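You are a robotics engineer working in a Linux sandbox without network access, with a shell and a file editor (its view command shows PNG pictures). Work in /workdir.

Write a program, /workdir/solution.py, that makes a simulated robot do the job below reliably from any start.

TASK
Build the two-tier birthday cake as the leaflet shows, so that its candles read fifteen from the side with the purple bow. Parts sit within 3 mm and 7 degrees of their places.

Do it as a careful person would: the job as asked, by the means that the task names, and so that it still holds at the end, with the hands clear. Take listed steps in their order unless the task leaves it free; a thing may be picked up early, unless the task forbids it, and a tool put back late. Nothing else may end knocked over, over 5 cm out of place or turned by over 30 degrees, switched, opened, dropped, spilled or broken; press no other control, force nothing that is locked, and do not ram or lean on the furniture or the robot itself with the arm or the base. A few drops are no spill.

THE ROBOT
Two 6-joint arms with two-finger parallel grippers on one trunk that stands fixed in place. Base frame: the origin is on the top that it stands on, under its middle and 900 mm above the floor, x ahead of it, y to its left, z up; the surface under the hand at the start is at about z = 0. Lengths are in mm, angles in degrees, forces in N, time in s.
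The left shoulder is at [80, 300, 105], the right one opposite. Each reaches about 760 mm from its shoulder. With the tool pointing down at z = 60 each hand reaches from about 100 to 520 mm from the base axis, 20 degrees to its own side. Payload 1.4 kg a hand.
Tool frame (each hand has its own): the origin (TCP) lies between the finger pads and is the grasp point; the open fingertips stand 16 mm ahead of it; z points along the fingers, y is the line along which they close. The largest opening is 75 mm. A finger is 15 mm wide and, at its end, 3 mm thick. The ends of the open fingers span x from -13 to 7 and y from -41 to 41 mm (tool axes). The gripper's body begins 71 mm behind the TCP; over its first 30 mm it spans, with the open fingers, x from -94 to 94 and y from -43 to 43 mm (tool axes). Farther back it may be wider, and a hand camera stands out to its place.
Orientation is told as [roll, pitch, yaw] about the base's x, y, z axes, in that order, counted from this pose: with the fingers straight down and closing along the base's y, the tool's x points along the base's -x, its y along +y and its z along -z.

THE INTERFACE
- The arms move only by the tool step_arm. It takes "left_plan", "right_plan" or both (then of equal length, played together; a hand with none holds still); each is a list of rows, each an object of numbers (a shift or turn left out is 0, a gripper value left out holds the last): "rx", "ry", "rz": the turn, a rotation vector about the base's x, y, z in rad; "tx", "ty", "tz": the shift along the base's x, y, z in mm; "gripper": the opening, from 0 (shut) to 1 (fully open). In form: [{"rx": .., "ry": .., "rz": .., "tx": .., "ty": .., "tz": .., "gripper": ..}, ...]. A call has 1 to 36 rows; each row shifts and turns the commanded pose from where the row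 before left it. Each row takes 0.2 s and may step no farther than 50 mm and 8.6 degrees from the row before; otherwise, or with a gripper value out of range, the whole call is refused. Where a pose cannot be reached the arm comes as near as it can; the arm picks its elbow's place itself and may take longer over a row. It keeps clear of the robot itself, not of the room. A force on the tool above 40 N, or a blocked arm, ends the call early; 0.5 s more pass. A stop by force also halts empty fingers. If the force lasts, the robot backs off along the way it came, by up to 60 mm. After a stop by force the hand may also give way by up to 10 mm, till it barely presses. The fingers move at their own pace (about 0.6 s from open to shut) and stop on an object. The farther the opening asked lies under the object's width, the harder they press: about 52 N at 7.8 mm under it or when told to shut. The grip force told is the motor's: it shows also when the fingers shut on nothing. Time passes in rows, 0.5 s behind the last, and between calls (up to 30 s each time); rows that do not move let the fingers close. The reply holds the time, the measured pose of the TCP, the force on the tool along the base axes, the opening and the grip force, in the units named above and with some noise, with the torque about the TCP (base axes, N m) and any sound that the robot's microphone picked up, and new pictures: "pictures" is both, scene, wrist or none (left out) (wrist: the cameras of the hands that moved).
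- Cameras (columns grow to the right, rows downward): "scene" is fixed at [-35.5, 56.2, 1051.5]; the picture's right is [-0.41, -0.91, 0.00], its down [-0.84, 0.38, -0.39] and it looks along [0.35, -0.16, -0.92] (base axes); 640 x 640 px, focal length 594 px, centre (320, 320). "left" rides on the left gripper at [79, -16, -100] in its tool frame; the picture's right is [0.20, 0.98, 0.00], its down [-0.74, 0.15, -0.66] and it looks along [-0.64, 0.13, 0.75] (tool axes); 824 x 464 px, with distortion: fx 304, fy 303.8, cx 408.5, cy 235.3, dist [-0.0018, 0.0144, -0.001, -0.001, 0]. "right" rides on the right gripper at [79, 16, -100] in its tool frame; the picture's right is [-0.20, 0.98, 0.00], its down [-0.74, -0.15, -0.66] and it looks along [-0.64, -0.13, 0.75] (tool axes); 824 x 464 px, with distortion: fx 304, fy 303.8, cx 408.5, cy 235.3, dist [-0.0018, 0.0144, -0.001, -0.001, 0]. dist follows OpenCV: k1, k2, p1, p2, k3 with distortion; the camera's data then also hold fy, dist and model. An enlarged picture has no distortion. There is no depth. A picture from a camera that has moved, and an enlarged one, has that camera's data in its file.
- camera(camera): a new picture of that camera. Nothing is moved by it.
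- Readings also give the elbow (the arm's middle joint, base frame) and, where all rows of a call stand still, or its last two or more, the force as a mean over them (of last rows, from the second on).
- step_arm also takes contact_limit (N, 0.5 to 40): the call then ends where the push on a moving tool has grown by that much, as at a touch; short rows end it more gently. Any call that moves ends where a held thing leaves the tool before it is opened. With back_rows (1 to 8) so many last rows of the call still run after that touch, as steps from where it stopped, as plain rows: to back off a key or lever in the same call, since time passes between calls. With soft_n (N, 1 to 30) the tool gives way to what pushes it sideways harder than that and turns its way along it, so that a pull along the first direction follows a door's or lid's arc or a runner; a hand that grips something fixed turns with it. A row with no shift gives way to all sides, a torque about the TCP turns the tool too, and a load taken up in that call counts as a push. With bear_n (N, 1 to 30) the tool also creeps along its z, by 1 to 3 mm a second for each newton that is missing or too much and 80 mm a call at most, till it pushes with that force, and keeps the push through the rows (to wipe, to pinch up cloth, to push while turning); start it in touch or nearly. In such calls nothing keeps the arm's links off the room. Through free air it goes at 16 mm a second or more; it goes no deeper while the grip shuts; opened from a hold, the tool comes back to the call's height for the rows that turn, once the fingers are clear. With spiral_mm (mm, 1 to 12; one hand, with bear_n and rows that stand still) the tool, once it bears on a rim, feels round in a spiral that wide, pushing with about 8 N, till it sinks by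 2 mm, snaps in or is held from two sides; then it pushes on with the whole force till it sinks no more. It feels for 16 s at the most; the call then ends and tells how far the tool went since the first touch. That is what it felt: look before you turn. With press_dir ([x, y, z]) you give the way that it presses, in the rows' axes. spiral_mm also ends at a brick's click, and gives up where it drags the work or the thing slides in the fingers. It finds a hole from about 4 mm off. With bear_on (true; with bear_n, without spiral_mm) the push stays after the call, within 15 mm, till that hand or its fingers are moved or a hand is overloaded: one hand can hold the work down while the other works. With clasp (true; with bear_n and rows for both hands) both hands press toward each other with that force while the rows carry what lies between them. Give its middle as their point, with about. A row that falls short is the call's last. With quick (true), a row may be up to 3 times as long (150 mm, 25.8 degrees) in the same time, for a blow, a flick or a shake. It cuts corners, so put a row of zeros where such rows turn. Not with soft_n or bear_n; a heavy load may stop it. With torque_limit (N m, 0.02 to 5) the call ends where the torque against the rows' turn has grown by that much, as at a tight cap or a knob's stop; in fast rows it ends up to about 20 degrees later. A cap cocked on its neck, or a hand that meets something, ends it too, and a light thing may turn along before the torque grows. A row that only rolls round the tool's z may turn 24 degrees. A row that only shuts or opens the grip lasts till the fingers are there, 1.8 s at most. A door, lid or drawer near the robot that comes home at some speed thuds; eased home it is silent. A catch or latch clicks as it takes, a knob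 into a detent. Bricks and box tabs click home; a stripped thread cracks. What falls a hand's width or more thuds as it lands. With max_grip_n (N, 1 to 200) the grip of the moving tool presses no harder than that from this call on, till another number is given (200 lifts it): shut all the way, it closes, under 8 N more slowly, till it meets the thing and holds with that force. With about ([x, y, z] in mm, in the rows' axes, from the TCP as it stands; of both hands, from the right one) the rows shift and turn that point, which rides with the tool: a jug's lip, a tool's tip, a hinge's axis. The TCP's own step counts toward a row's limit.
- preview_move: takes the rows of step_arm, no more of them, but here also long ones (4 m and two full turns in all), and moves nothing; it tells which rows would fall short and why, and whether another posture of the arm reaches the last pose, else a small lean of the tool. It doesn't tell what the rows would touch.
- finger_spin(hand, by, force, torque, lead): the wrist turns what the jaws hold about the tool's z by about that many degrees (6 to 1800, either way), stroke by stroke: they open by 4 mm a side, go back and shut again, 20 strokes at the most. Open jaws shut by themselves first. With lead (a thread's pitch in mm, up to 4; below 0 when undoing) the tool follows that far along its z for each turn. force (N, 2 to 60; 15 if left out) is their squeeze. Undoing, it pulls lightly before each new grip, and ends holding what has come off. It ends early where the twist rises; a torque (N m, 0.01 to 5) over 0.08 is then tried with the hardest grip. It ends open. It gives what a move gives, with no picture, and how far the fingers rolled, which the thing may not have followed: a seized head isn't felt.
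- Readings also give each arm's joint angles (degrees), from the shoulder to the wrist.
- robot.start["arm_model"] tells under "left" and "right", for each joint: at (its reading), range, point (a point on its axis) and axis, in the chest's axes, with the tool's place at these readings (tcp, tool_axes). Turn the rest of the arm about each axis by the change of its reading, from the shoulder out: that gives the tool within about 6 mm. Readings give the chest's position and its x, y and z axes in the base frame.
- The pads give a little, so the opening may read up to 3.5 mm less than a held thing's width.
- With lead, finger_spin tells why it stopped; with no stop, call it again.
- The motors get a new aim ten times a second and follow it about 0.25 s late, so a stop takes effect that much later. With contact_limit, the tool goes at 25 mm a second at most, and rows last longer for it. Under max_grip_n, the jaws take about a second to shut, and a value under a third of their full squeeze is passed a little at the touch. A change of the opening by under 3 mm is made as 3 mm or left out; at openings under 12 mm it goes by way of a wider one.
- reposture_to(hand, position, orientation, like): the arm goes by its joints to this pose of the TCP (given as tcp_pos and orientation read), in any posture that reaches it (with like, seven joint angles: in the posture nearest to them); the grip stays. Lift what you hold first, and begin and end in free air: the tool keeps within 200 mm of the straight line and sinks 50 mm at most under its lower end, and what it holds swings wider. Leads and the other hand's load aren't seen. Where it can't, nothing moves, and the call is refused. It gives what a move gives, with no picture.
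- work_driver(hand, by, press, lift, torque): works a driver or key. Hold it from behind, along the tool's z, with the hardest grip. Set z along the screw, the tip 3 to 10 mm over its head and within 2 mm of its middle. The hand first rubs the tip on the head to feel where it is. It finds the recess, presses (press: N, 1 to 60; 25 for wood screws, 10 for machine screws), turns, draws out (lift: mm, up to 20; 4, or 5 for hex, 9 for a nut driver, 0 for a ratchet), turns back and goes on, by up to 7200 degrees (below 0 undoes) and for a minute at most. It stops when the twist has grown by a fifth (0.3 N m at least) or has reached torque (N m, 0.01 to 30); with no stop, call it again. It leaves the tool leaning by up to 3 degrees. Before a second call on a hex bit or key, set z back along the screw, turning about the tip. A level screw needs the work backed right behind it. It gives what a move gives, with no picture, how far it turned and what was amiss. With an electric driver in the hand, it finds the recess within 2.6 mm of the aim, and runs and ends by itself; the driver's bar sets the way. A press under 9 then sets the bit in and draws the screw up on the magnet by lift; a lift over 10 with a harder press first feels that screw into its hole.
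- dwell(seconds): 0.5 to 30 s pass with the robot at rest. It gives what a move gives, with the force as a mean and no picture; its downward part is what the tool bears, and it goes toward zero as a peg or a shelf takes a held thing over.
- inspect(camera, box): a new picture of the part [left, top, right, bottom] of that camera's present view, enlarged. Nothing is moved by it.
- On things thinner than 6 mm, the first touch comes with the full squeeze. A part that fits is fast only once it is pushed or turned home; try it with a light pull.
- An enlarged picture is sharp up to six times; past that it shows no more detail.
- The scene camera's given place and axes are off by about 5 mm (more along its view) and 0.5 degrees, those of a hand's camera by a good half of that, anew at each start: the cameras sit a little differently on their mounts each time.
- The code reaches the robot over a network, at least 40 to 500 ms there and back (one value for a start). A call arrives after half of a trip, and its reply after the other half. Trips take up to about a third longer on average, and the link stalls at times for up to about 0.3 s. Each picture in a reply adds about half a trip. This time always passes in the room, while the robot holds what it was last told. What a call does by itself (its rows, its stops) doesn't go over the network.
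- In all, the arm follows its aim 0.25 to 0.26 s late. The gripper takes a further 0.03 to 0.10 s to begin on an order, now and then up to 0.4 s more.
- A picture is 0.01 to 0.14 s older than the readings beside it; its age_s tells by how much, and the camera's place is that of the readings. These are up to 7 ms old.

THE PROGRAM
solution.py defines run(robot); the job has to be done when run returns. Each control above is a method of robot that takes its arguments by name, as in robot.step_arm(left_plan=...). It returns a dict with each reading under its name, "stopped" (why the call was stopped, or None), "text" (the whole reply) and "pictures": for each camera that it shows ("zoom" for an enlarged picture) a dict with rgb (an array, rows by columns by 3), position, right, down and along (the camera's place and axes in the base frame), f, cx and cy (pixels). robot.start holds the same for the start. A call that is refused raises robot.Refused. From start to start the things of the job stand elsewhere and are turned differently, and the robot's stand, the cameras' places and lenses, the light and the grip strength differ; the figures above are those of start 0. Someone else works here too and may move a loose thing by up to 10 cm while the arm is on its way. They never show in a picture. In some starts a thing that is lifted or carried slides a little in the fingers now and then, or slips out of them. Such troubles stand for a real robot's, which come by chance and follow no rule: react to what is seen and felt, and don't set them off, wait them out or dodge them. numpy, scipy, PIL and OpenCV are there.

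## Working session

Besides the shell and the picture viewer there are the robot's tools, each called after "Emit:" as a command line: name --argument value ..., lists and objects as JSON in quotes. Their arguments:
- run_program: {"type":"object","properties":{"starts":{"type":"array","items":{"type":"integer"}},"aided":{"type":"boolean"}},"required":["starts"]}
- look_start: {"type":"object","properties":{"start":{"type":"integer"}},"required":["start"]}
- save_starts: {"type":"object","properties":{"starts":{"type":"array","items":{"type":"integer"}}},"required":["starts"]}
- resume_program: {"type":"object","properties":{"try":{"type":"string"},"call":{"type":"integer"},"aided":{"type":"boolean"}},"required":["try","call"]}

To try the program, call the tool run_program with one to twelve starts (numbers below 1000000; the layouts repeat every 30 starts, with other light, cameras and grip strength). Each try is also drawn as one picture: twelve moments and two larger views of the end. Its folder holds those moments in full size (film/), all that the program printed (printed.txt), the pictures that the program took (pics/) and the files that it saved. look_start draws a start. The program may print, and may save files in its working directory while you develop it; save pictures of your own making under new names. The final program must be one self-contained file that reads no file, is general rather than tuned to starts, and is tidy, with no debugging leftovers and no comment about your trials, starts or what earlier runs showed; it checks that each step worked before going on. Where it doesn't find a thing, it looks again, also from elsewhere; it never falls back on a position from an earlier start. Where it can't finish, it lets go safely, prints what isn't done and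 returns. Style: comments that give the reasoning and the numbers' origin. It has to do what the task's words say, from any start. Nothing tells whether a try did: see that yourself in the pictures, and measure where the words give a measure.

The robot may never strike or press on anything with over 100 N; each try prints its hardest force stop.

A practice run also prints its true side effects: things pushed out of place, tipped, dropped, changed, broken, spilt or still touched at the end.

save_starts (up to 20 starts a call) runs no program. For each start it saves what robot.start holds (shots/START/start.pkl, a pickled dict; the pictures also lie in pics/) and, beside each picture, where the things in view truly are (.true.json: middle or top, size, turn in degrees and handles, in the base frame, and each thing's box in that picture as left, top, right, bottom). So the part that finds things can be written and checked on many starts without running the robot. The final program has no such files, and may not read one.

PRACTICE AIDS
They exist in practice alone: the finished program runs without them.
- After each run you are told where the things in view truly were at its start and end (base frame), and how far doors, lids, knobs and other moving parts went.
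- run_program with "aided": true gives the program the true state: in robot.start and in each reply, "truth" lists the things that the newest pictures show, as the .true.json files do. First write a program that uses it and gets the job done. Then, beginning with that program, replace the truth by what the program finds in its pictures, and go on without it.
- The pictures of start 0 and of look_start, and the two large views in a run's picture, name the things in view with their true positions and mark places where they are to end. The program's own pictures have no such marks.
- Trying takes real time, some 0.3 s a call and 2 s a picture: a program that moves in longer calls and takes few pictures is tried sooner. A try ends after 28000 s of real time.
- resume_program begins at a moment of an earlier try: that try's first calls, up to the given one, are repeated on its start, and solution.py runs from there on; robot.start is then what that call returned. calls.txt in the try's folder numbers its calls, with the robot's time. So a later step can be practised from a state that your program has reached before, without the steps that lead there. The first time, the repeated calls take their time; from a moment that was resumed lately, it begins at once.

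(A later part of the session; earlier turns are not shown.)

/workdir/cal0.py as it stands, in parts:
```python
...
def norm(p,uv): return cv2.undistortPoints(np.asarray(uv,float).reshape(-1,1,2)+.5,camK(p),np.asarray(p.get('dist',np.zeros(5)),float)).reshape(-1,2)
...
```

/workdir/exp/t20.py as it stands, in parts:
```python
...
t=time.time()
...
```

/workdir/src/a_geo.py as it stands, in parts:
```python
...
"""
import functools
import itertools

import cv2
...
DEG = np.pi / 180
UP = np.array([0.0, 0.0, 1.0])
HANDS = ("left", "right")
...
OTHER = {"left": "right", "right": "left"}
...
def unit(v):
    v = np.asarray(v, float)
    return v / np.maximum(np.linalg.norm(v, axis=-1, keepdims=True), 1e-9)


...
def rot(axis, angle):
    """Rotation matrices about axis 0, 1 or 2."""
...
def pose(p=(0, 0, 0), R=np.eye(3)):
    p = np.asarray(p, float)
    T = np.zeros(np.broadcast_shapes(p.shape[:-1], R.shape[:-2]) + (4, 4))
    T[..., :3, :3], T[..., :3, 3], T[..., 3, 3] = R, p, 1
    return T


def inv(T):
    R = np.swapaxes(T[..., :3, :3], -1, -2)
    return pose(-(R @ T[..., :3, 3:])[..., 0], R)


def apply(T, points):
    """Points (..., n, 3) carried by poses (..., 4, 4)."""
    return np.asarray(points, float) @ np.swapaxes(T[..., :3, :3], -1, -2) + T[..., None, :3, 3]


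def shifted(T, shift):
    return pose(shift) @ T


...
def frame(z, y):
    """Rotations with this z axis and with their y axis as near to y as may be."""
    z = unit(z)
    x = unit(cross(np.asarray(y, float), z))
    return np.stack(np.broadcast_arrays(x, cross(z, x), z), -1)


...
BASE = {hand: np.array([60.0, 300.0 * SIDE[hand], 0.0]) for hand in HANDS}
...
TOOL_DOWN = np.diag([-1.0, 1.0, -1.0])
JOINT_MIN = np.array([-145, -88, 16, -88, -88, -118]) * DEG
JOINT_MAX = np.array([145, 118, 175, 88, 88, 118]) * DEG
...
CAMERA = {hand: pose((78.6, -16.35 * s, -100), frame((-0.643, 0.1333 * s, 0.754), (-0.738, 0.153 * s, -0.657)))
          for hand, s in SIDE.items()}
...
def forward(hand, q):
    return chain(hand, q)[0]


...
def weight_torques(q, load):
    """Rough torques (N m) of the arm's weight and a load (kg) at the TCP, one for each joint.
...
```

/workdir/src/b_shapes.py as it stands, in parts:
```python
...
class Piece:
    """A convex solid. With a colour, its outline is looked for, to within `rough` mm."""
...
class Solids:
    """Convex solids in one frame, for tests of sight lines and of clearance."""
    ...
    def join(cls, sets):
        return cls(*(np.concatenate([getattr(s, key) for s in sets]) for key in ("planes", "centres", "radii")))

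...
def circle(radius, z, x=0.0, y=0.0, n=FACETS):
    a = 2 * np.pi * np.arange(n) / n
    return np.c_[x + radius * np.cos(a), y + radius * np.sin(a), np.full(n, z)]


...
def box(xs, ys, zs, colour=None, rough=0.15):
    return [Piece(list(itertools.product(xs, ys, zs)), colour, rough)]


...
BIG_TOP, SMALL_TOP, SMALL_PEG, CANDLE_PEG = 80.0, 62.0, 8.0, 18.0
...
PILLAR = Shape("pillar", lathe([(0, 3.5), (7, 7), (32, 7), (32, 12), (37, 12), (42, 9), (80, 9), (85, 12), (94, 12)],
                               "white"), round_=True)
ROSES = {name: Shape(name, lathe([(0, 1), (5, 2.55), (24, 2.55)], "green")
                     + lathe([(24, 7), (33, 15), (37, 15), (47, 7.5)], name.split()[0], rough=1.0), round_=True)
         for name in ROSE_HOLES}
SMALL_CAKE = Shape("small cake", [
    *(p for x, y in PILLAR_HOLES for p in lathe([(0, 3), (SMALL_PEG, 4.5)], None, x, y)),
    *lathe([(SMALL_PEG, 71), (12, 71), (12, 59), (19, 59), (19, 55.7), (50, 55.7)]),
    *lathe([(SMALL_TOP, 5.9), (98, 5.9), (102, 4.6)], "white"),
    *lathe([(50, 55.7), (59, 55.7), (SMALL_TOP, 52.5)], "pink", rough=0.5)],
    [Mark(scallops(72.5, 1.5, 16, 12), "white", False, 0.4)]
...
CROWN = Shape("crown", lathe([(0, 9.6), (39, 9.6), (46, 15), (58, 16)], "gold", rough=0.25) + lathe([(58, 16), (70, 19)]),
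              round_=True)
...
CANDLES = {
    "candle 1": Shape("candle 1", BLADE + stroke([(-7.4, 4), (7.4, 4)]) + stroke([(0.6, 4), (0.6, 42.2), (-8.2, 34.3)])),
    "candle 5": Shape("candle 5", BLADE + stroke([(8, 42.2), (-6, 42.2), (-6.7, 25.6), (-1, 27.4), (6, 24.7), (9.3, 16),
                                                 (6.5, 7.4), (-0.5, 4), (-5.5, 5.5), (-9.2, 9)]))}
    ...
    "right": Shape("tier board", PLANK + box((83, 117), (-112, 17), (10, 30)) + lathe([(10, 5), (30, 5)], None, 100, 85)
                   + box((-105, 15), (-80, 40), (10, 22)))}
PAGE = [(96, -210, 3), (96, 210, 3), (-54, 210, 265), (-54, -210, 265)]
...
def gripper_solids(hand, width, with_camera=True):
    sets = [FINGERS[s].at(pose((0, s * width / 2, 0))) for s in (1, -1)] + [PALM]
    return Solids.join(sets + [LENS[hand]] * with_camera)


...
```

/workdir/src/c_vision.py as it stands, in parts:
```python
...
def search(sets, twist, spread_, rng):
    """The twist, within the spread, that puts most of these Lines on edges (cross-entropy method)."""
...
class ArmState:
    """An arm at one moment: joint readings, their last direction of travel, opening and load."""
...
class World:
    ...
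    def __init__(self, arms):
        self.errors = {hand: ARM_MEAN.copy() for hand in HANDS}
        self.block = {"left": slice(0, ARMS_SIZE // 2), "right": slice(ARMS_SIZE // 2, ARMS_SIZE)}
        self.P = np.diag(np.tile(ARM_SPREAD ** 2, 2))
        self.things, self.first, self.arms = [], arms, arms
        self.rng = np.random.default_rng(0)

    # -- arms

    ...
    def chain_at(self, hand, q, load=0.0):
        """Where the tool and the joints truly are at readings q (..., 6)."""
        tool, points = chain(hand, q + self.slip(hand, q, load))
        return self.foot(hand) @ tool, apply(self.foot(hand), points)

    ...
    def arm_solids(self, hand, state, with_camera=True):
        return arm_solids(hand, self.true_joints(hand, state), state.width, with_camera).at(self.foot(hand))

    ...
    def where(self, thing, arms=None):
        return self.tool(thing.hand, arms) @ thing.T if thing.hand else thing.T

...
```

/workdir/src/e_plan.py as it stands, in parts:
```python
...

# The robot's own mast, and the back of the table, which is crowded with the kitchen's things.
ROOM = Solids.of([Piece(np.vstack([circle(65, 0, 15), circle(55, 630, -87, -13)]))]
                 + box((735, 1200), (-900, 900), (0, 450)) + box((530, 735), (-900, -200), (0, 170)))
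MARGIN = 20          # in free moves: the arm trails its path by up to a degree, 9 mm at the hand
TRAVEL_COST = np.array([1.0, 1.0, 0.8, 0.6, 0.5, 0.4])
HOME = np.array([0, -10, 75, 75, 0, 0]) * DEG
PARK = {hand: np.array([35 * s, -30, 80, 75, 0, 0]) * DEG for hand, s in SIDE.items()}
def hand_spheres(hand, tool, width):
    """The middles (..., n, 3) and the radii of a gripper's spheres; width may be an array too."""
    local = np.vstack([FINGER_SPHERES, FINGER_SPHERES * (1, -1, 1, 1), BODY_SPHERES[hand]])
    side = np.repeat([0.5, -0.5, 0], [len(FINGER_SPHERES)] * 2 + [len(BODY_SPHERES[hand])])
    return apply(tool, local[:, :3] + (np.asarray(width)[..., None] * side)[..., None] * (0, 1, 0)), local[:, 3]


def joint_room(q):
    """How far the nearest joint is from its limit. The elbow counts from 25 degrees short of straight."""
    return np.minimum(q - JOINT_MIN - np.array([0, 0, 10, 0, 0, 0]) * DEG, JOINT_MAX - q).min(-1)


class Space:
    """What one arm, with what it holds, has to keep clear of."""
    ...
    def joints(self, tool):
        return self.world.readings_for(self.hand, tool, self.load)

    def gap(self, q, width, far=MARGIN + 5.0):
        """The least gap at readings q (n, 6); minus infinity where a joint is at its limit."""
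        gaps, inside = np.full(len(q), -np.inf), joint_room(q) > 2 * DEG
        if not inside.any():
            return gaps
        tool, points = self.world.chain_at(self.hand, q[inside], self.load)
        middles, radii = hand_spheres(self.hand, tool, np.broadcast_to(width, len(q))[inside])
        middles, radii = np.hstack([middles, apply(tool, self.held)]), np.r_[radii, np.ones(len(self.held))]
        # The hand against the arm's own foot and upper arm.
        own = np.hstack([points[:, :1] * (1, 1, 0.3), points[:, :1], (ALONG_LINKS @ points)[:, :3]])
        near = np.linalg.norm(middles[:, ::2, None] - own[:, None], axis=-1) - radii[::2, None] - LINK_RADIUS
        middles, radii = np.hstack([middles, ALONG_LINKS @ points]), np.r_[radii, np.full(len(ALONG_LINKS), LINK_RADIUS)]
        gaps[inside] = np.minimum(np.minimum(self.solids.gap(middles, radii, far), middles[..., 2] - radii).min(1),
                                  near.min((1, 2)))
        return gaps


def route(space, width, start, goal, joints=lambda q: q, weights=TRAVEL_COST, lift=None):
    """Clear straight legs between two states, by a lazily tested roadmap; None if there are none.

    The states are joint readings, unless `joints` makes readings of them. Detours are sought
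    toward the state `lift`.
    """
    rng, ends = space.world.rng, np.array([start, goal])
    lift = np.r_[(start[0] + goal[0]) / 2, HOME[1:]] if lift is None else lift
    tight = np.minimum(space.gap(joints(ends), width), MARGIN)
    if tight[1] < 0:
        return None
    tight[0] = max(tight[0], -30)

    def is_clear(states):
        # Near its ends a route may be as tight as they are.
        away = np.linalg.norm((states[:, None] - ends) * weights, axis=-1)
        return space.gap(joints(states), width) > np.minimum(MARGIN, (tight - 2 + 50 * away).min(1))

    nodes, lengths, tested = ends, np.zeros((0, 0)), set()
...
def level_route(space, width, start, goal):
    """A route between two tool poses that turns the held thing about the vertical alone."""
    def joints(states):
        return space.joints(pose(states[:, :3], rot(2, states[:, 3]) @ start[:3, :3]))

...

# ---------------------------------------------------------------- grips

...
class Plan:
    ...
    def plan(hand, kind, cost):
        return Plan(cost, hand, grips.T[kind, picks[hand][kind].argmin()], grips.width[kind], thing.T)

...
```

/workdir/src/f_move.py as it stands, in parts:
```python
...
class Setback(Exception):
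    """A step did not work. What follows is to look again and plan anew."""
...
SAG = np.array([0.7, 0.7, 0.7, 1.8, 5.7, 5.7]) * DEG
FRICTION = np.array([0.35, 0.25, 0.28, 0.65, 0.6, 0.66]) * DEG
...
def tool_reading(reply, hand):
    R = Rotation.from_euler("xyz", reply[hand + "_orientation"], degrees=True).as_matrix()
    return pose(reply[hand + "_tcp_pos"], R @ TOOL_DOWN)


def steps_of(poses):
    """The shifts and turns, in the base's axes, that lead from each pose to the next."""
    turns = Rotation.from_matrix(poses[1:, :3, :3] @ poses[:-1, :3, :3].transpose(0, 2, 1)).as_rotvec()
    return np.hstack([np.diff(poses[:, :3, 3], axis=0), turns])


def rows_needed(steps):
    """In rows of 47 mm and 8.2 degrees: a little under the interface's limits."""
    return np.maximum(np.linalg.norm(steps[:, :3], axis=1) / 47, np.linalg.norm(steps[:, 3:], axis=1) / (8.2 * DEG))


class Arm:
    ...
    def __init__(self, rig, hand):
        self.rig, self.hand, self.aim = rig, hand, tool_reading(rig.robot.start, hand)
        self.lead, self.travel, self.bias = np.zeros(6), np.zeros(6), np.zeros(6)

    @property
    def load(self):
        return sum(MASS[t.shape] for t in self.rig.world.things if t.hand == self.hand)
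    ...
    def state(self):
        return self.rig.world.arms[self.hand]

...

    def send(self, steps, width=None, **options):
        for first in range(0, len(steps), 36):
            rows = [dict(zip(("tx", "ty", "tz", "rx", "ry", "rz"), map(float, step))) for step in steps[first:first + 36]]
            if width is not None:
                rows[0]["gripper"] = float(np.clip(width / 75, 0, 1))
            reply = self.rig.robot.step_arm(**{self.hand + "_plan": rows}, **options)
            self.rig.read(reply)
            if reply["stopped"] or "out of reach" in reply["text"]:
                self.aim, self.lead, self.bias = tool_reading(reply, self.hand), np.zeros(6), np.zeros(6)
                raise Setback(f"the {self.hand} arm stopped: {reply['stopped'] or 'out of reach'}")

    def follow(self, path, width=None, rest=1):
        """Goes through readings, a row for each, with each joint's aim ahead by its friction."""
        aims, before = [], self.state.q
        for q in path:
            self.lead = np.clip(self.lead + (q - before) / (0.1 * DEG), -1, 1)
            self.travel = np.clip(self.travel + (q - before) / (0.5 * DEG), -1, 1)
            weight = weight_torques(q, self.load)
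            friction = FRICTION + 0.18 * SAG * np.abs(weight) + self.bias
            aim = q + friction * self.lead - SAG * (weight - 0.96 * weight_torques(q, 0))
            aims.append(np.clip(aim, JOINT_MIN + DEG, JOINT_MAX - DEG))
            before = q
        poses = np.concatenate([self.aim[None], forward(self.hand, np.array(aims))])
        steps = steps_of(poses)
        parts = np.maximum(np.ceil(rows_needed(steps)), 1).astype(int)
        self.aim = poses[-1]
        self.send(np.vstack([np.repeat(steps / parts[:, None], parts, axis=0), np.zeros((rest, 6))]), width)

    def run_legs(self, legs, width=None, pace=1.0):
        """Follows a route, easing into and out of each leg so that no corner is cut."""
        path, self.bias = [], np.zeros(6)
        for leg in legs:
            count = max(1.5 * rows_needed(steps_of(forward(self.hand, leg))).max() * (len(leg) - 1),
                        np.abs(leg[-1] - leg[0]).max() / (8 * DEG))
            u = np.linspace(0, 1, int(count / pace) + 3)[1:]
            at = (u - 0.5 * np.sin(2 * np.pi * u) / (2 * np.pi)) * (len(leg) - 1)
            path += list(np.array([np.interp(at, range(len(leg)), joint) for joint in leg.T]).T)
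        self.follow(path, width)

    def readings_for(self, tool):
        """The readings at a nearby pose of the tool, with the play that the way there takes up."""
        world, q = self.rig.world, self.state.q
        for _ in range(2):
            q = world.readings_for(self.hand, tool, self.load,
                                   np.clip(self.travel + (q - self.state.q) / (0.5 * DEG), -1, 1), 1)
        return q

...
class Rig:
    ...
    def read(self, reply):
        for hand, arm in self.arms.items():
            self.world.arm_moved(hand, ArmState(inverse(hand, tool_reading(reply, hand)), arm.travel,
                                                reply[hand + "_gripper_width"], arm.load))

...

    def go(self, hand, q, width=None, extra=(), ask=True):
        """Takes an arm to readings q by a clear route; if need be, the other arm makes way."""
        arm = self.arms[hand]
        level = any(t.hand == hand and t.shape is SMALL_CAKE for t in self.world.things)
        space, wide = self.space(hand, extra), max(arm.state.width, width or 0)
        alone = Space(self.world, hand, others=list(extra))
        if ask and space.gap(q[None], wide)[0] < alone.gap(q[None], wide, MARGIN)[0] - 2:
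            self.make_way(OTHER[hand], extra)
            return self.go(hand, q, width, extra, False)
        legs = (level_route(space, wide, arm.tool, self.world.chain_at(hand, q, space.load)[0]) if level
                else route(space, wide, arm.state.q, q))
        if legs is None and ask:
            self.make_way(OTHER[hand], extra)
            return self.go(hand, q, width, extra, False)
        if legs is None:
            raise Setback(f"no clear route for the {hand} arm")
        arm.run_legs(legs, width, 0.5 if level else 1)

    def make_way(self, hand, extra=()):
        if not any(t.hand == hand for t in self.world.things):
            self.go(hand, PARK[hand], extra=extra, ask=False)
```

```bash
cd /workdir; cp -r src tmp/src_v1; python3 - <<'E'
import re
def sub(f,a,b,n=1):
    s=open(f).read();assert s.count(a)>=1,(f,a);open(f,'w').write(s.replace(a,b) if n==0 else s.replace(a,b,n))
sub('src/b_shapes.py','''                   + box((-105, 15), (-80, 40), (10, 22)))}''','''                   + box((-96, 5), (-77, -63), (10, 30)) + box((-96, 5), (23, 37), (10, 30)))}''')
sub('src/c_vision.py','''        self.rng = np.random.default_rng(0)
''','''        self.rng = np.random.default_rng(0)
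        self.shunned = {hand: [] for hand in HANDS}      # readings at which a move has failed
''')
f='src/e_plan.py'
sub(f,'''# The robot's own mast, and the back of the table, which is crowded with the kitchen's things.
ROOM = Solids.of([Piece(np.vstack([circle(65, 0, 15), circle(55, 630, -87, -13)]))]
''','''# The robot's mast and the arms' feet, and the back of the table, which is crowded with the kitchen's things.
ROOM = Solids.of([Piece(np.vstack([circle(65, 0, 15), circle(65, 630, -87, -13)]))]
                 + [p for x, y, _ in BASE.values() for p in box((x - 38, x + 38), (y - 102, y + 102), (0, 58))]
''')
sub(f,'''        gaps[inside] = np.minimum(np.minimum(self.solids.gap(middles, radii, far), middles[..., 2] - radii).min(1),
                                  near.min((1, 2)))
        return gaps
''','''        gaps[inside] = np.minimum(np.minimum(self.solids.gap(middles, radii, far), middles[..., 2] - radii).min(1),
                                  near.min((1, 2)))
        # A posture at which a move has failed counts as an obstacle some 8 degrees wide.
        for failed in self.world.shunned[self.hand]:
            gaps = np.minimum(gaps, 100 * (np.linalg.norm((q - failed) * TRAVEL_COST, axis=1) - 8 * DEG))
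        return gaps
''')
sub(f,'''    if tight[1] < 0:
''','''    if tight[1] < GRAZE:
''')
sub(f,'''TRAVEL_COST =''','''GRAZE = -1.5         # the least gap of all: the spheres stand out of the true fingers by about that
TRAVEL_COST =''')
s=open(f).read();s=s[:s.index('# ---------------------------------------------------------------- grips')].rstrip()+'\n'
open(f,'w').write(s)
E
cat > src/e_take.py <<'E'
# ---------------------------------------------------------------- grips

MASS = {SMALL_CAKE: 0.46, PILLAR: 0.02, CROWN: 0.03, **dict.fromkeys([*ROSES.values(), *CANDLES.values()], 0.01)}
# How deep a part sinks into its seat.
SINKS = {SMALL_CAKE: SMALL_PEG, PILLAR: 32, CROWN: 40,
         **dict.fromkeys(ROSES.values(), 24), **dict.fromkeys(CANDLES.values(), CANDLE_PEG)}
ALL_ROUND = np.arange(0, 360, 10)
# Where a shape is gripped: height on its axis, width there, turns about the axis, and a cost.
STATIONS = {
    PILLAR: [(89, 24, ALL_ROUND, 0), (68, 18, ALL_ROUND, 0), (56, 18, ALL_ROUND, 0.2), (16, 14, ALL_ROUND, 1)],
    SMALL_CAKE: [(85, 12, ALL_ROUND, 0)],
    CROWN: [(52, 31, ALL_ROUND, 0.5), (62, 36, ALL_ROUND, 1), (24, 19.2, ALL_ROUND, 0), (10, 19.2, ALL_ROUND, 0.5)],
    **dict.fromkeys(ROSES.values(), [(35, 30, ALL_ROUND, 0), (10, 5.1, ALL_ROUND, 1)]),
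    CANDLES["candle 1"]: [(z, 12, (90, 270), cost) for z, cost in ((30, 0.5), (42, 0), (55, 0.3))]
    + [(37, 9.4, (0, 180), 1.5), (8, 3.6, (90, 270), 2)],
    CANDLES["candle 5"]: [(z, 12, (90, 270), cost) for z, cost in ((27, 0.5), (42, 0), (57, 0.3))]
    + [(32, 27, (0, 180), 1.5), (8, 3.6, (90, 270), 2)]}
SPARE = 14           # by so much the fingers open wider than the part: twice the hand's error, on each side
LET_GO = 7           # and by so much to let go of it
BACK = 35            # the straight way in and out: the fingertips' 16 mm and the widest part's half
HANDOVER_COST = 4.0  # about that of a grip with 2 mm of room: a hand-over is one more thing that may fail


class Grips:
    """All ways to grip a shape. T[kind, spin] are the tool's poses in the shape's frame.

    Only a round shape has more than one spin: it may be put down at another than it was taken.
    """

    def __init__(self, T, width, cost):
        self.T, self.width, self.cost = np.array(T), np.array(width, float), np.array(cost, float)

    @staticmethod
    @functools.cache
    def of(shape, bold=False):
        """bold: a rose's head is nearly a ball, so the fingers may also close on it askew."""
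        rows = []
        for (height, width, spins, cost), lean, back, skew in itertools.product(
                STATIONS[shape], range(-170, 181, 10), (2, 10), (0, -20, 20, -40, 40, -60, 60)):
            if skew and not (bold and shape in ROSES.values() and width > 10 and back > 2 and 30 <= abs(lean) <= 150):
                continue
            turn = rot(2, np.array(spins) * DEG) @ rot(1, lean * DEG) @ TOOL_DOWN @ rot(2, skew * DEG)
            T = pose((0, 0, height), turn) @ pose((1.5, 0, -back))
            # The fingers must shut on this station first, and pass the rest of the shape on their way in.
            shut = shape.solids.gap(*hand_spheres("left", T[0], width)).min()
            way_in = T[0] @ pose(np.outer(range(0, -BACK, -7), UP))
            if shut > -0.8 and shape.solids.gap(*hand_spheres("left", way_in, width + SPARE)).min() > 3:
                cost += back / 16 + abs(skew) / 20
                rows += [(T, width, cost)] if shape.round else [(t[None], width, cost) for t in T]
        return Grips(*zip(*rows))

    @classmethod
    def present(cls, thing, width):
        """The grip that a part is held with. The holes' play lets it go in leaning by 3 degrees."""
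        spins = rot(2, ALL_ROUND * DEG if thing.shape.round else np.zeros(1))
        leans = [np.eye(3)] + [rot(2, a) @ rot(0, 3 * DEG) @ rot(2, -a) for a in np.arange(0, 360, 60) * DEG]
        return cls([pose(R=lean @ spins) @ inv(thing.T) for lean in leans], [width] * 7, [0] + [1] * 6)


def tightness(gap):
    """The cost of a gap: nothing at 12 mm, 4 at 2 mm and 10 where it grazes."""
    return np.where(gap > GRAZE, 4 * ((12 - np.clip(gap, GRAZE, 12)) / 10) ** 3, np.inf)


def stance_cost(space, tool, width, spare, rises):
    """The cost of tool poses (..., 4, 4) that are entered along the fingers and left upward, or the reverse."""
    shape, tool = tool.shape[:-2], tool.reshape(-1, 4, 4)
    width, alive, cost = np.broadcast_to(width, shape).ravel(), np.arange(len(tool)), np.full(len(tool), np.inf)
    gap, room = np.full(len(tool), 12.0), np.full(len(tool), 14 * DEG)
    for back, rise in [(0, 0), (BACK, 0), (BACK / 2, 0)] + [(0, rise) for rise in rises]:
        q = space.joints(shifted(tool[alive] @ pose((0, 0, -back)), rise * UP))
        gap[alive] = np.minimum(gap[alive], space.gap(q, width[alive] + spare * (rise == 0), 12))
        room[alive] = np.minimum(room[alive], joint_room(q))
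        alive = alive[gap[alive] > GRAZE]
    cost[alive] = (tightness(gap) + 5 * (1 - room / (14 * DEG)) ** 2)[alive]
    return cost.reshape(shape)


def lift_height(shape, T):
    """How far a part is lifted straight up: a standing one may stick in a hole as deep as its peg."""
    return 18 + SINKS[shape] * (T[2, 2] > 0.9)


def pick_costs(world, hand, thing, grips, T, without=()):
    """The cost of each grip for lifting a part from pose T, or for laying it there."""
    space, rise = Space(world, hand, [thing, *without], []), lift_height(thing.shape, T)
    return stance_cost(space, T @ grips.T, grips.width[:, None], SPARE, (rise / 2, rise)) + grips.cost[:, None]


def place_costs(world, hand, shape, grips, seat, extra=()):
    """The cost of each grip for lowering a part into its seat."""
    space = Space(world, hand, [t for t in world.things if t.hand], list(extra))
    space.load, tool, depth = MASS[shape], seat @ grips.T, SINKS[shape]
    # A push along the fingers is steadiest, and the camera sees the peg best from the side.
    eye = unit(apply(tool, CAMERA[hand][None, :3, 3])[..., 0, :] - seat[:3, 3])
    return (stance_cost(space, tool, grips.width[:, None], LET_GO, (depth / 2 + 4, depth + 18))
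            + 1.2 * (1 + tool[..., 2, 2]) + np.abs(eye[..., 2]) ** 4 + grips.cost[:, None])


def crowding(hand, tools, widths, other, width, spare):
    """The cost of a hand's grips on a part that the other hand has with the grip `other`."""
    solids = Solids.join([gripper_solids(OTHER[hand], width + wider).at(other @ pose((0, 0, -back)))
                          for wider, back in ((0, 0), (spare, 0), (spare, 20))])
    gap = np.full(tools.shape[:2], 14.0)
    for back in (0, 15, 30):
        alive = np.nonzero(gap > 2)
        spheres = hand_spheres(hand, tools[alive] @ pose((0, 0, -back)), widths[alive[0]])
        gap[alive] = np.minimum(gap[alive], solids.gap(*spheres, 14).min(-1))
    # Both arms' errors add up here, so the gap counts as 2 mm less.
    return tightness(np.where(gap > 2, gap - 2, -np.inf))


def ways_on(world, shape, grips, seat):
    """Yields the cost of getting a part to its seat, for each hand and each kind of grip.

    At first without a hand-over, then with one more allowed each time.
    """
    costs = {hand: place_costs(world, hand, shape, grips, seat).min(1) for hand in HANDS}
    yield costs
    for _ in range(0 if shape is SMALL_CAKE else 3):
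        before, costs = costs, dict(costs)
        for hand in HANDS:
            left = before[OTHER[hand]].copy()
            for _ in range(10):
                k = left.argmin()
                if left[k] == np.inf:
                    break
                shared = crowding(hand, grips.T, grips.width + LET_GO, grips.T[k, 0], grips.width[k], SPARE).min(1)
                costs[hand] = np.minimum(costs[hand], left[k] + HANDOVER_COST + shared + grips.cost)
                # Grips much like this one would tell nothing new.
                left[np.linalg.norm(apply(grips.T[:, 0], [(0, 0, 0), (0, 0, -40), (0, 30, 0)])
                                    - apply(grips.T[k, 0], [(0, 0, 0), (0, 0, -40), (0, 30, 0)]), axis=-1).max(1) < 19] = np.inf
        yield costs


class Plan:
    """The next thing to do with a part: which hand is to grip it how, and where it is to be then."""

    def __init__(self, cost=np.inf, thing=None, hand=None, grip=None, width=None, at=None):
        self.cost, self.thing, self.hand, self.grip, self.width, self.at = cost, thing, hand, grip, width, at


def cheapest(plans):
    return min(plans, key=lambda plan: plan.cost, default=Plan())


def best_grip(thing, hand, grips, costs, at=None):
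    kind, spin = np.unravel_index(costs.argmin(), costs.shape)
    return Plan(costs[kind, spin], thing, hand, grips.T[kind, spin], grips.width[kind], at)


def plan_pick(world, things, seat, bold=False):
    """The best part and grip to begin the way to a seat with.

    bold: with grips askew too, and nudging other loose parts that lie in the fingers' way.
    """
    shape, best = things[0].shape, Plan()
    grips = Grips.of(shape, bold)
    picks = {(thing, hand): pick_costs(world, hand, thing, grips, thing.T) for thing in things for hand in HANDS}
    if bold:
        light = [t for t in world.things if t.shape in MASS and t.shape is not SMALL_CAKE and t.T[2, 3] < BIG_TOP / 2]
        picks = {(thing, hand): np.minimum(costs, pick_costs(world, hand, thing, grips, thing.T, light) + 8)
                 for (thing, hand), costs in picks.items()}
    least = min(costs.min() for costs in picks.values())
    for count, onward in enumerate(ways_on(world, shape, grips, seat)):
        best = cheapest(best_grip(thing, hand, grips, costs + onward[hand][:, None]) for (thing, hand), costs in picks.items())
        if best.cost <= least + min(costs.min() for costs in onward.values()) + (count + 1) * (HANDOVER_COST + 1):
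            break
    if shape is not SMALL_CAKE:
        return best
    # The small cake is too heavy to hand over, but it fits its stand at each quarter turn.
    for quarters in (1, 2, 3):
        turned = things[0].T @ pose(R=rot(2, quarters * np.pi / 2))
        there = {hand: pick_costs(world, hand, things[0], grips, turned) for hand in HANDS}
        then = HANDOVER_COST + min((there[hand] + onward[hand][:, None]).min() for hand in HANDS)
        best = cheapest([best] + [best_grip(things[0], hand, grips, picks[things[0], hand] + there[hand] + then, turned)
                                  for hand in HANDS])
    return best


def plan_meeting(world, thing, grips, onward):
    """Where the hands best meet, and how the other one takes the part, given its costs from there on."""
    giver, taker, rng, best = thing.hand, OTHER[thing.hand], world.rng, Plan()
    given, width = inv(thing.T), world.arms[giver].width + 2
    kinds = np.flatnonzero(np.isfinite(onward))
    costs = (crowding(taker, grips.T[kinds], grips.width[kinds] + SPARE, given, width, LET_GO)
             + onward[kinds, None] + HANDOVER_COST)
    # The hands meet over the table's middle, in one of many random poses that suit both arms.
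    spaces = {hand: Space(world, hand, [thing], []) for hand in HANDS}
    meetings = pose(rng.uniform((180, -260, 110), (430, 260, 380), (6000, 3)), Rotation.random(6000, random_state=rng).as_matrix())
    q = spaces[giver].joints(meetings @ given)
    meetings = meetings[(joint_room(q) > 8 * DEG) & (Space(world, giver, others=[]).gap(q, width) > MARGIN)]
    for k in np.argsort((costs + rng.uniform(0, 0.7, costs.shape)).ravel())[:60]:
        kind, spin = kinds[k // costs.shape[1]], k % costs.shape[1]
        cost, grip, wide = costs.ravel()[k], grips.T[kind, spin], grips.width[kind]
        if cost >= best.cost:
            continue
        at = meetings[joint_room(spaces[taker].joints(meetings @ grip)) > 8 * DEG][:40]
        extra = (stance_cost(spaces[giver], at @ given, width, LET_GO, ()) + at[:, 2, 3] / 300
                 + stance_cost(spaces[taker], at @ grip, wide, SPARE, ()))
        for i in np.argsort(extra)[:3]:
            if cost + extra[i] < best.cost:
                arm = world.arm_solids(giver, ArmState(spaces[giver].joints(at[i] @ given), 0, width))
                if Space(world, taker, [thing], [arm]).gap(spaces[taker].joints(at[i, None] @ grip), wide)[0] > 1:
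                    best = Plan(cost + extra[i], thing, taker, grip, wide, at[i])
    return best


def plan_held(world, thing, seat):
    """What to do with a held part: the grip as it is to stand on the seat, or a hand-over."""
    held, grips = Grips.present(thing, world.arms[thing.hand].width + 2), Grips.of(thing.shape)
    best = best_grip(thing, thing.hand, held, place_costs(world, thing.hand, thing.shape, held, seat))
    if thing.shape is not SMALL_CAKE and best.cost > 2 * HANDOVER_COST:
        for count, onward in enumerate(ways_on(world, thing.shape, grips, seat)):
            best = cheapest([best, plan_meeting(world, thing, grips, onward[OTHER[thing.hand]])])
            if best.cost < (count + 4) * HANDOVER_COST:
                break
    return best


def resting_place(world, thing):
    """A pose just above a free spot of the table, at which the hand can let a part go; or None."""
    hand, rng, count = thing.hand, world.rng, 600
    turns = rot(2, rng.uniform(0, 2 * np.pi, count)) @ rot(1, rng.uniform(0, 1.2, count)) @ rot(2, rng.uniform(0, 2 * np.pi, count))
    T = pose(rng.uniform((200, -450, 0), (500, 450, 0), (count, 3)), turns @ TOOL_DOWN @ thing.T[:3, :3])
    T[:, 2, 3] = 3 - apply(T, thing.shape.corners)[..., 2].min(1)
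    space, middle = Space(world, hand, [thing], []), (T @ thing.shape.middle)[:, :3, 3]
    cost = (stance_cost(space, T @ inv(thing.T), world.arms[hand].width, SPARE, (20, 40)) + middle[:, 2] / 5
            + tightness(space.solids.gap(middle, thing.shape.radius + 10)))
    return T[cost.argmin()] if cost.min() < np.inf else None
E
python3 - <<'E'
def sub(f,a,b):
    s=open(f).read();assert s.count(a)==1,(f,a);open(f,'w').write(s.replace(a,b))
f='/workdir/src/f_move.py'
s=open(f).read()
a=s.index('    def send(self');b=s.index('    def readings_for(self')
s=s[:a]+'''    def send(self, steps, width=None, **options):
        for first in range(0, len(steps), 36):
            rows = rows_of(steps[first:first + 36])
            if width is not None:
                rows[0]["gripper"] = float(np.clip(width / 75, 0, 1))
            reply = self.rig.robot.step_arm(**{self.hand + "_plan": rows}, **options)
            self.rig.read(reply)
            if reply["stopped"] or "out of reach" in reply["text"]:
                self.take_bearings(reply)
                raise Setback(f"the {self.hand} arm stopped: {reply['stopped'] or 'out of reach'}")

    def take_bearings(self, reply):
        """After a stop the aim is the measured pose. After a shortfall it has to be made so."""
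        self.aim, self.lead, self.bias = tool_reading(reply, self.hand), np.zeros(6), np.zeros(6)
        if not reply["stopped"]:
            self.rig.world.shunned[self.hand].append(self.state.q)
            with contextlib.suppress(self.rig.robot.Refused):
                self.rig.read(self.rig.robot.reposture_to(
                    hand=self.hand, position=reply[self.hand + "_tcp_pos"], orientation=reply[self.hand + "_orientation"],
                    like=reply[self.hand + "_joint angles"]))

    def follow(self, path, width=None, rest=1):
        """Goes through readings, a row for each, with each joint's aim ahead by its friction."""
        aims, before = [], self.state.q
        for q in path:
            self.lead = np.clip(self.lead + (q - before) / (0.1 * DEG), -1, 1)
            self.travel = np.clip(self.travel + (q - before) / (0.5 * DEG), -1, 1)
            weight = weight_torques(q, self.load)
            friction = FRICTION + 0.18 * SAG * np.abs(weight) + self.bias
            aim = q + friction * self.lead - SAG * (weight - 0.96 * weight_torques(q, 0))
            aims.append(np.clip(aim, JOINT_MIN + DEG, JOINT_MAX - DEG))
            before = q
        poses = np.concatenate([self.aim[None], forward(self.hand, np.array(aims))])
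        steps = steps_of(poses)
        parts = np.maximum(np.ceil(rows_needed(steps)), 1).astype(int)
        self.aim = poses[-1]
        self.send(np.vstack([np.repeat(steps / parts[:, None], parts, axis=0), np.zeros((rest, 6))]), width)

    def path_along(self, legs, pace=1.0):
        """A route's readings row by row, easing into and out of each leg so that no corner is cut."""
        path = []
        for leg in legs:
            count = max(1.5 * rows_needed(steps_of(forward(self.hand, leg))).max() * (len(leg) - 1),
                        np.abs(leg[-1] - leg[0]).max() / (8 * DEG))
            u = np.linspace(0, 1, int(count / pace) + 3)[1:]
            at = (u - 0.5 * np.sin(2 * np.pi * u) / (2 * np.pi)) * (len(leg) - 1)
            path.append(np.array([np.interp(at, range(len(leg)), joint) for joint in leg.T]).T)
        return np.vstack(path)

    def may_follow(self, path):
        """Asks the robot, which has its own idea of how near an arm may come to the rest of it."""
        path = path[np.linspace(0, len(path) - 1, min(len(path), 36)).astype(int)]
        rows = rows_of(steps_of(np.concatenate([self.aim[None], forward(self.hand, path)])))
        try:
            short = re.search(r"fall short: row (\\d+)", self.rig.robot.preview_move(**{self.hand + "_plan": rows})["text"])
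        except self.rig.robot.Refused:
            return True
        if short:
            self.rig.world.shunned[self.hand].append(path[int(short[1]) - 1])
        return not short

'''+s[b:]
a=s.index('    def go(self, hand')
s=s[:a]+'''    def go(self, hand, q, width=None, extra=(), ask=True):
        """Takes an arm to readings q by a clear route. With `ask`, the other arm makes way if need be."""
        arm = self.arms[hand]
        level = any(t.hand == hand and t.shape is SMALL_CAKE for t in self.world.things)
        wide, alone = max(arm.state.width, width or 0), Space(self.world, hand, others=list(extra))
        for attempt in range(4):
            if ask and (attempt or self.space(hand, extra).gap(q[None], wide)[0] < alone.gap(q[None], wide, MARGIN)[0] - 2):
                self.make_way(OTHER[hand], extra)
            space = self.space(hand, extra)
            legs = (level_route(space, wide, arm.tool, self.world.chain_at(hand, q, space.load)[0]) if level
                    else route(space, wide, arm.state.q, q))
            if legs is not None and arm.may_follow(path := arm.path_along(legs, 0.5 if level else 1)):
                arm.bias = np.zeros(6)
                return arm.follow(path, width)
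            if legs is None and (attempt or not ask):
                break
        raise Setback(f"no clear route for the {hand} arm")

    def make_way(self, hand, extra=()):
        if not any(t.hand == hand for t in self.world.things) and np.abs(self.world.arms[hand].q - PARK[hand]).max() > 5 * DEG:
            self.go(hand, PARK[hand], extra=extra, ask=False)
'''
open(f,'w').write(s)
sub(f,'''def rows_needed(steps):''','''def rows_of(steps):
    return [dict(zip(("tx", "ty", "tz", "rx", "ry", "rz"), map(float, step))) for step in steps]


def rows_needed(steps):''')
sub(f,'''        self.lead, self.travel, self.bias = np.zeros(6), np.zeros(6), np.zeros(6)

    @property
    def load''','''        self.lead, self.travel, self.bias, self.squeeze = np.zeros(6), np.zeros(6), np.zeros(6), 0.0

    @property
    def load''')
sub(f,'''        for hand, arm in self.arms.items():
            self.world.arm_moved''','''        for hand, arm in self.arms.items():
            arm.squeeze = reply[hand + "_finger_force"]
            self.world.arm_moved''')
sub('/workdir/src/a_geo.py','import functools\nimport itertools\n','import contextlib\nimport functools\nimport itertools\nimport re\n')
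E
cat exp/t20.py | head -40; ls tmp/*.pkl | head -40
```

```text
import sys;sys.path.insert(0,'/workdir')
from dv import *
# offline dry run of the job with a fake robot that only follows rows: checks for crashes in route/viewpoint
s=int(sys.argv[1]);w,V,TR=loadw(f'tmp/p{s}.pkl')
for h in HANDS: w.arms[h]=ArmState(PARK[h],np.zeros(6),10)
cake=w.things[0]
t=time.time()
for th in w.things:
    if th.shape is PILLAR:
        seat=cake.T@pose((*PILLAR_HOLES[0],48));t=time.time();p=plan_pick(w,th,seat);print('plan',p.cost,p.hand,time.time()-t)
        if not p.hand: continue
        t=time.time();sp=Space(w,p.hand);q=w.readings_for(p.hand,th.T@p.grip@pose((0,0,-BACK)));legs=route(sp,p.width+SPARE,w.arms[p.hand].q,q);print(' route',legs and len(legs),time.time()-t)
        t=time.time();qs=viewpoint(Space(w,OTHER[p.hand]),apply(shifted(seat,36*UP),PILLAR.skin),blockers=Solids.join(w.solids()),rise=(15,50));print(' view',(qs/DEG).round(0).tolist(),time.time()-t)
tmp/ba.pkl
tmp/obs14.pkl
tmp/obs21.pkl
tmp/obs22.pkl
tmp/p0.pkl
tmp/p1.pkl
tmp/p10.pkl
tmp/p11.pkl
tmp/p12.pkl
tmp/p18.pkl
tmp/p20.pkl
tmp/p24.pkl
tmp/p32.pkl
tmp/p5.pkl
tmp/p6.pkl
tmp/p9.pkl
tmp/self.pkl
tmp/w0.pkl
tmp/w1.pkl
tmp/w10.pkl
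tmp/w11.pkl
tmp/w12.pkl
tmp/w18.pkl
tmp/w20.pkl
tmp/w24.pkl
tmp/w32.pkl
tmp/w5.pkl
tmp/w6.pkl
tmp/w9.pkl
```

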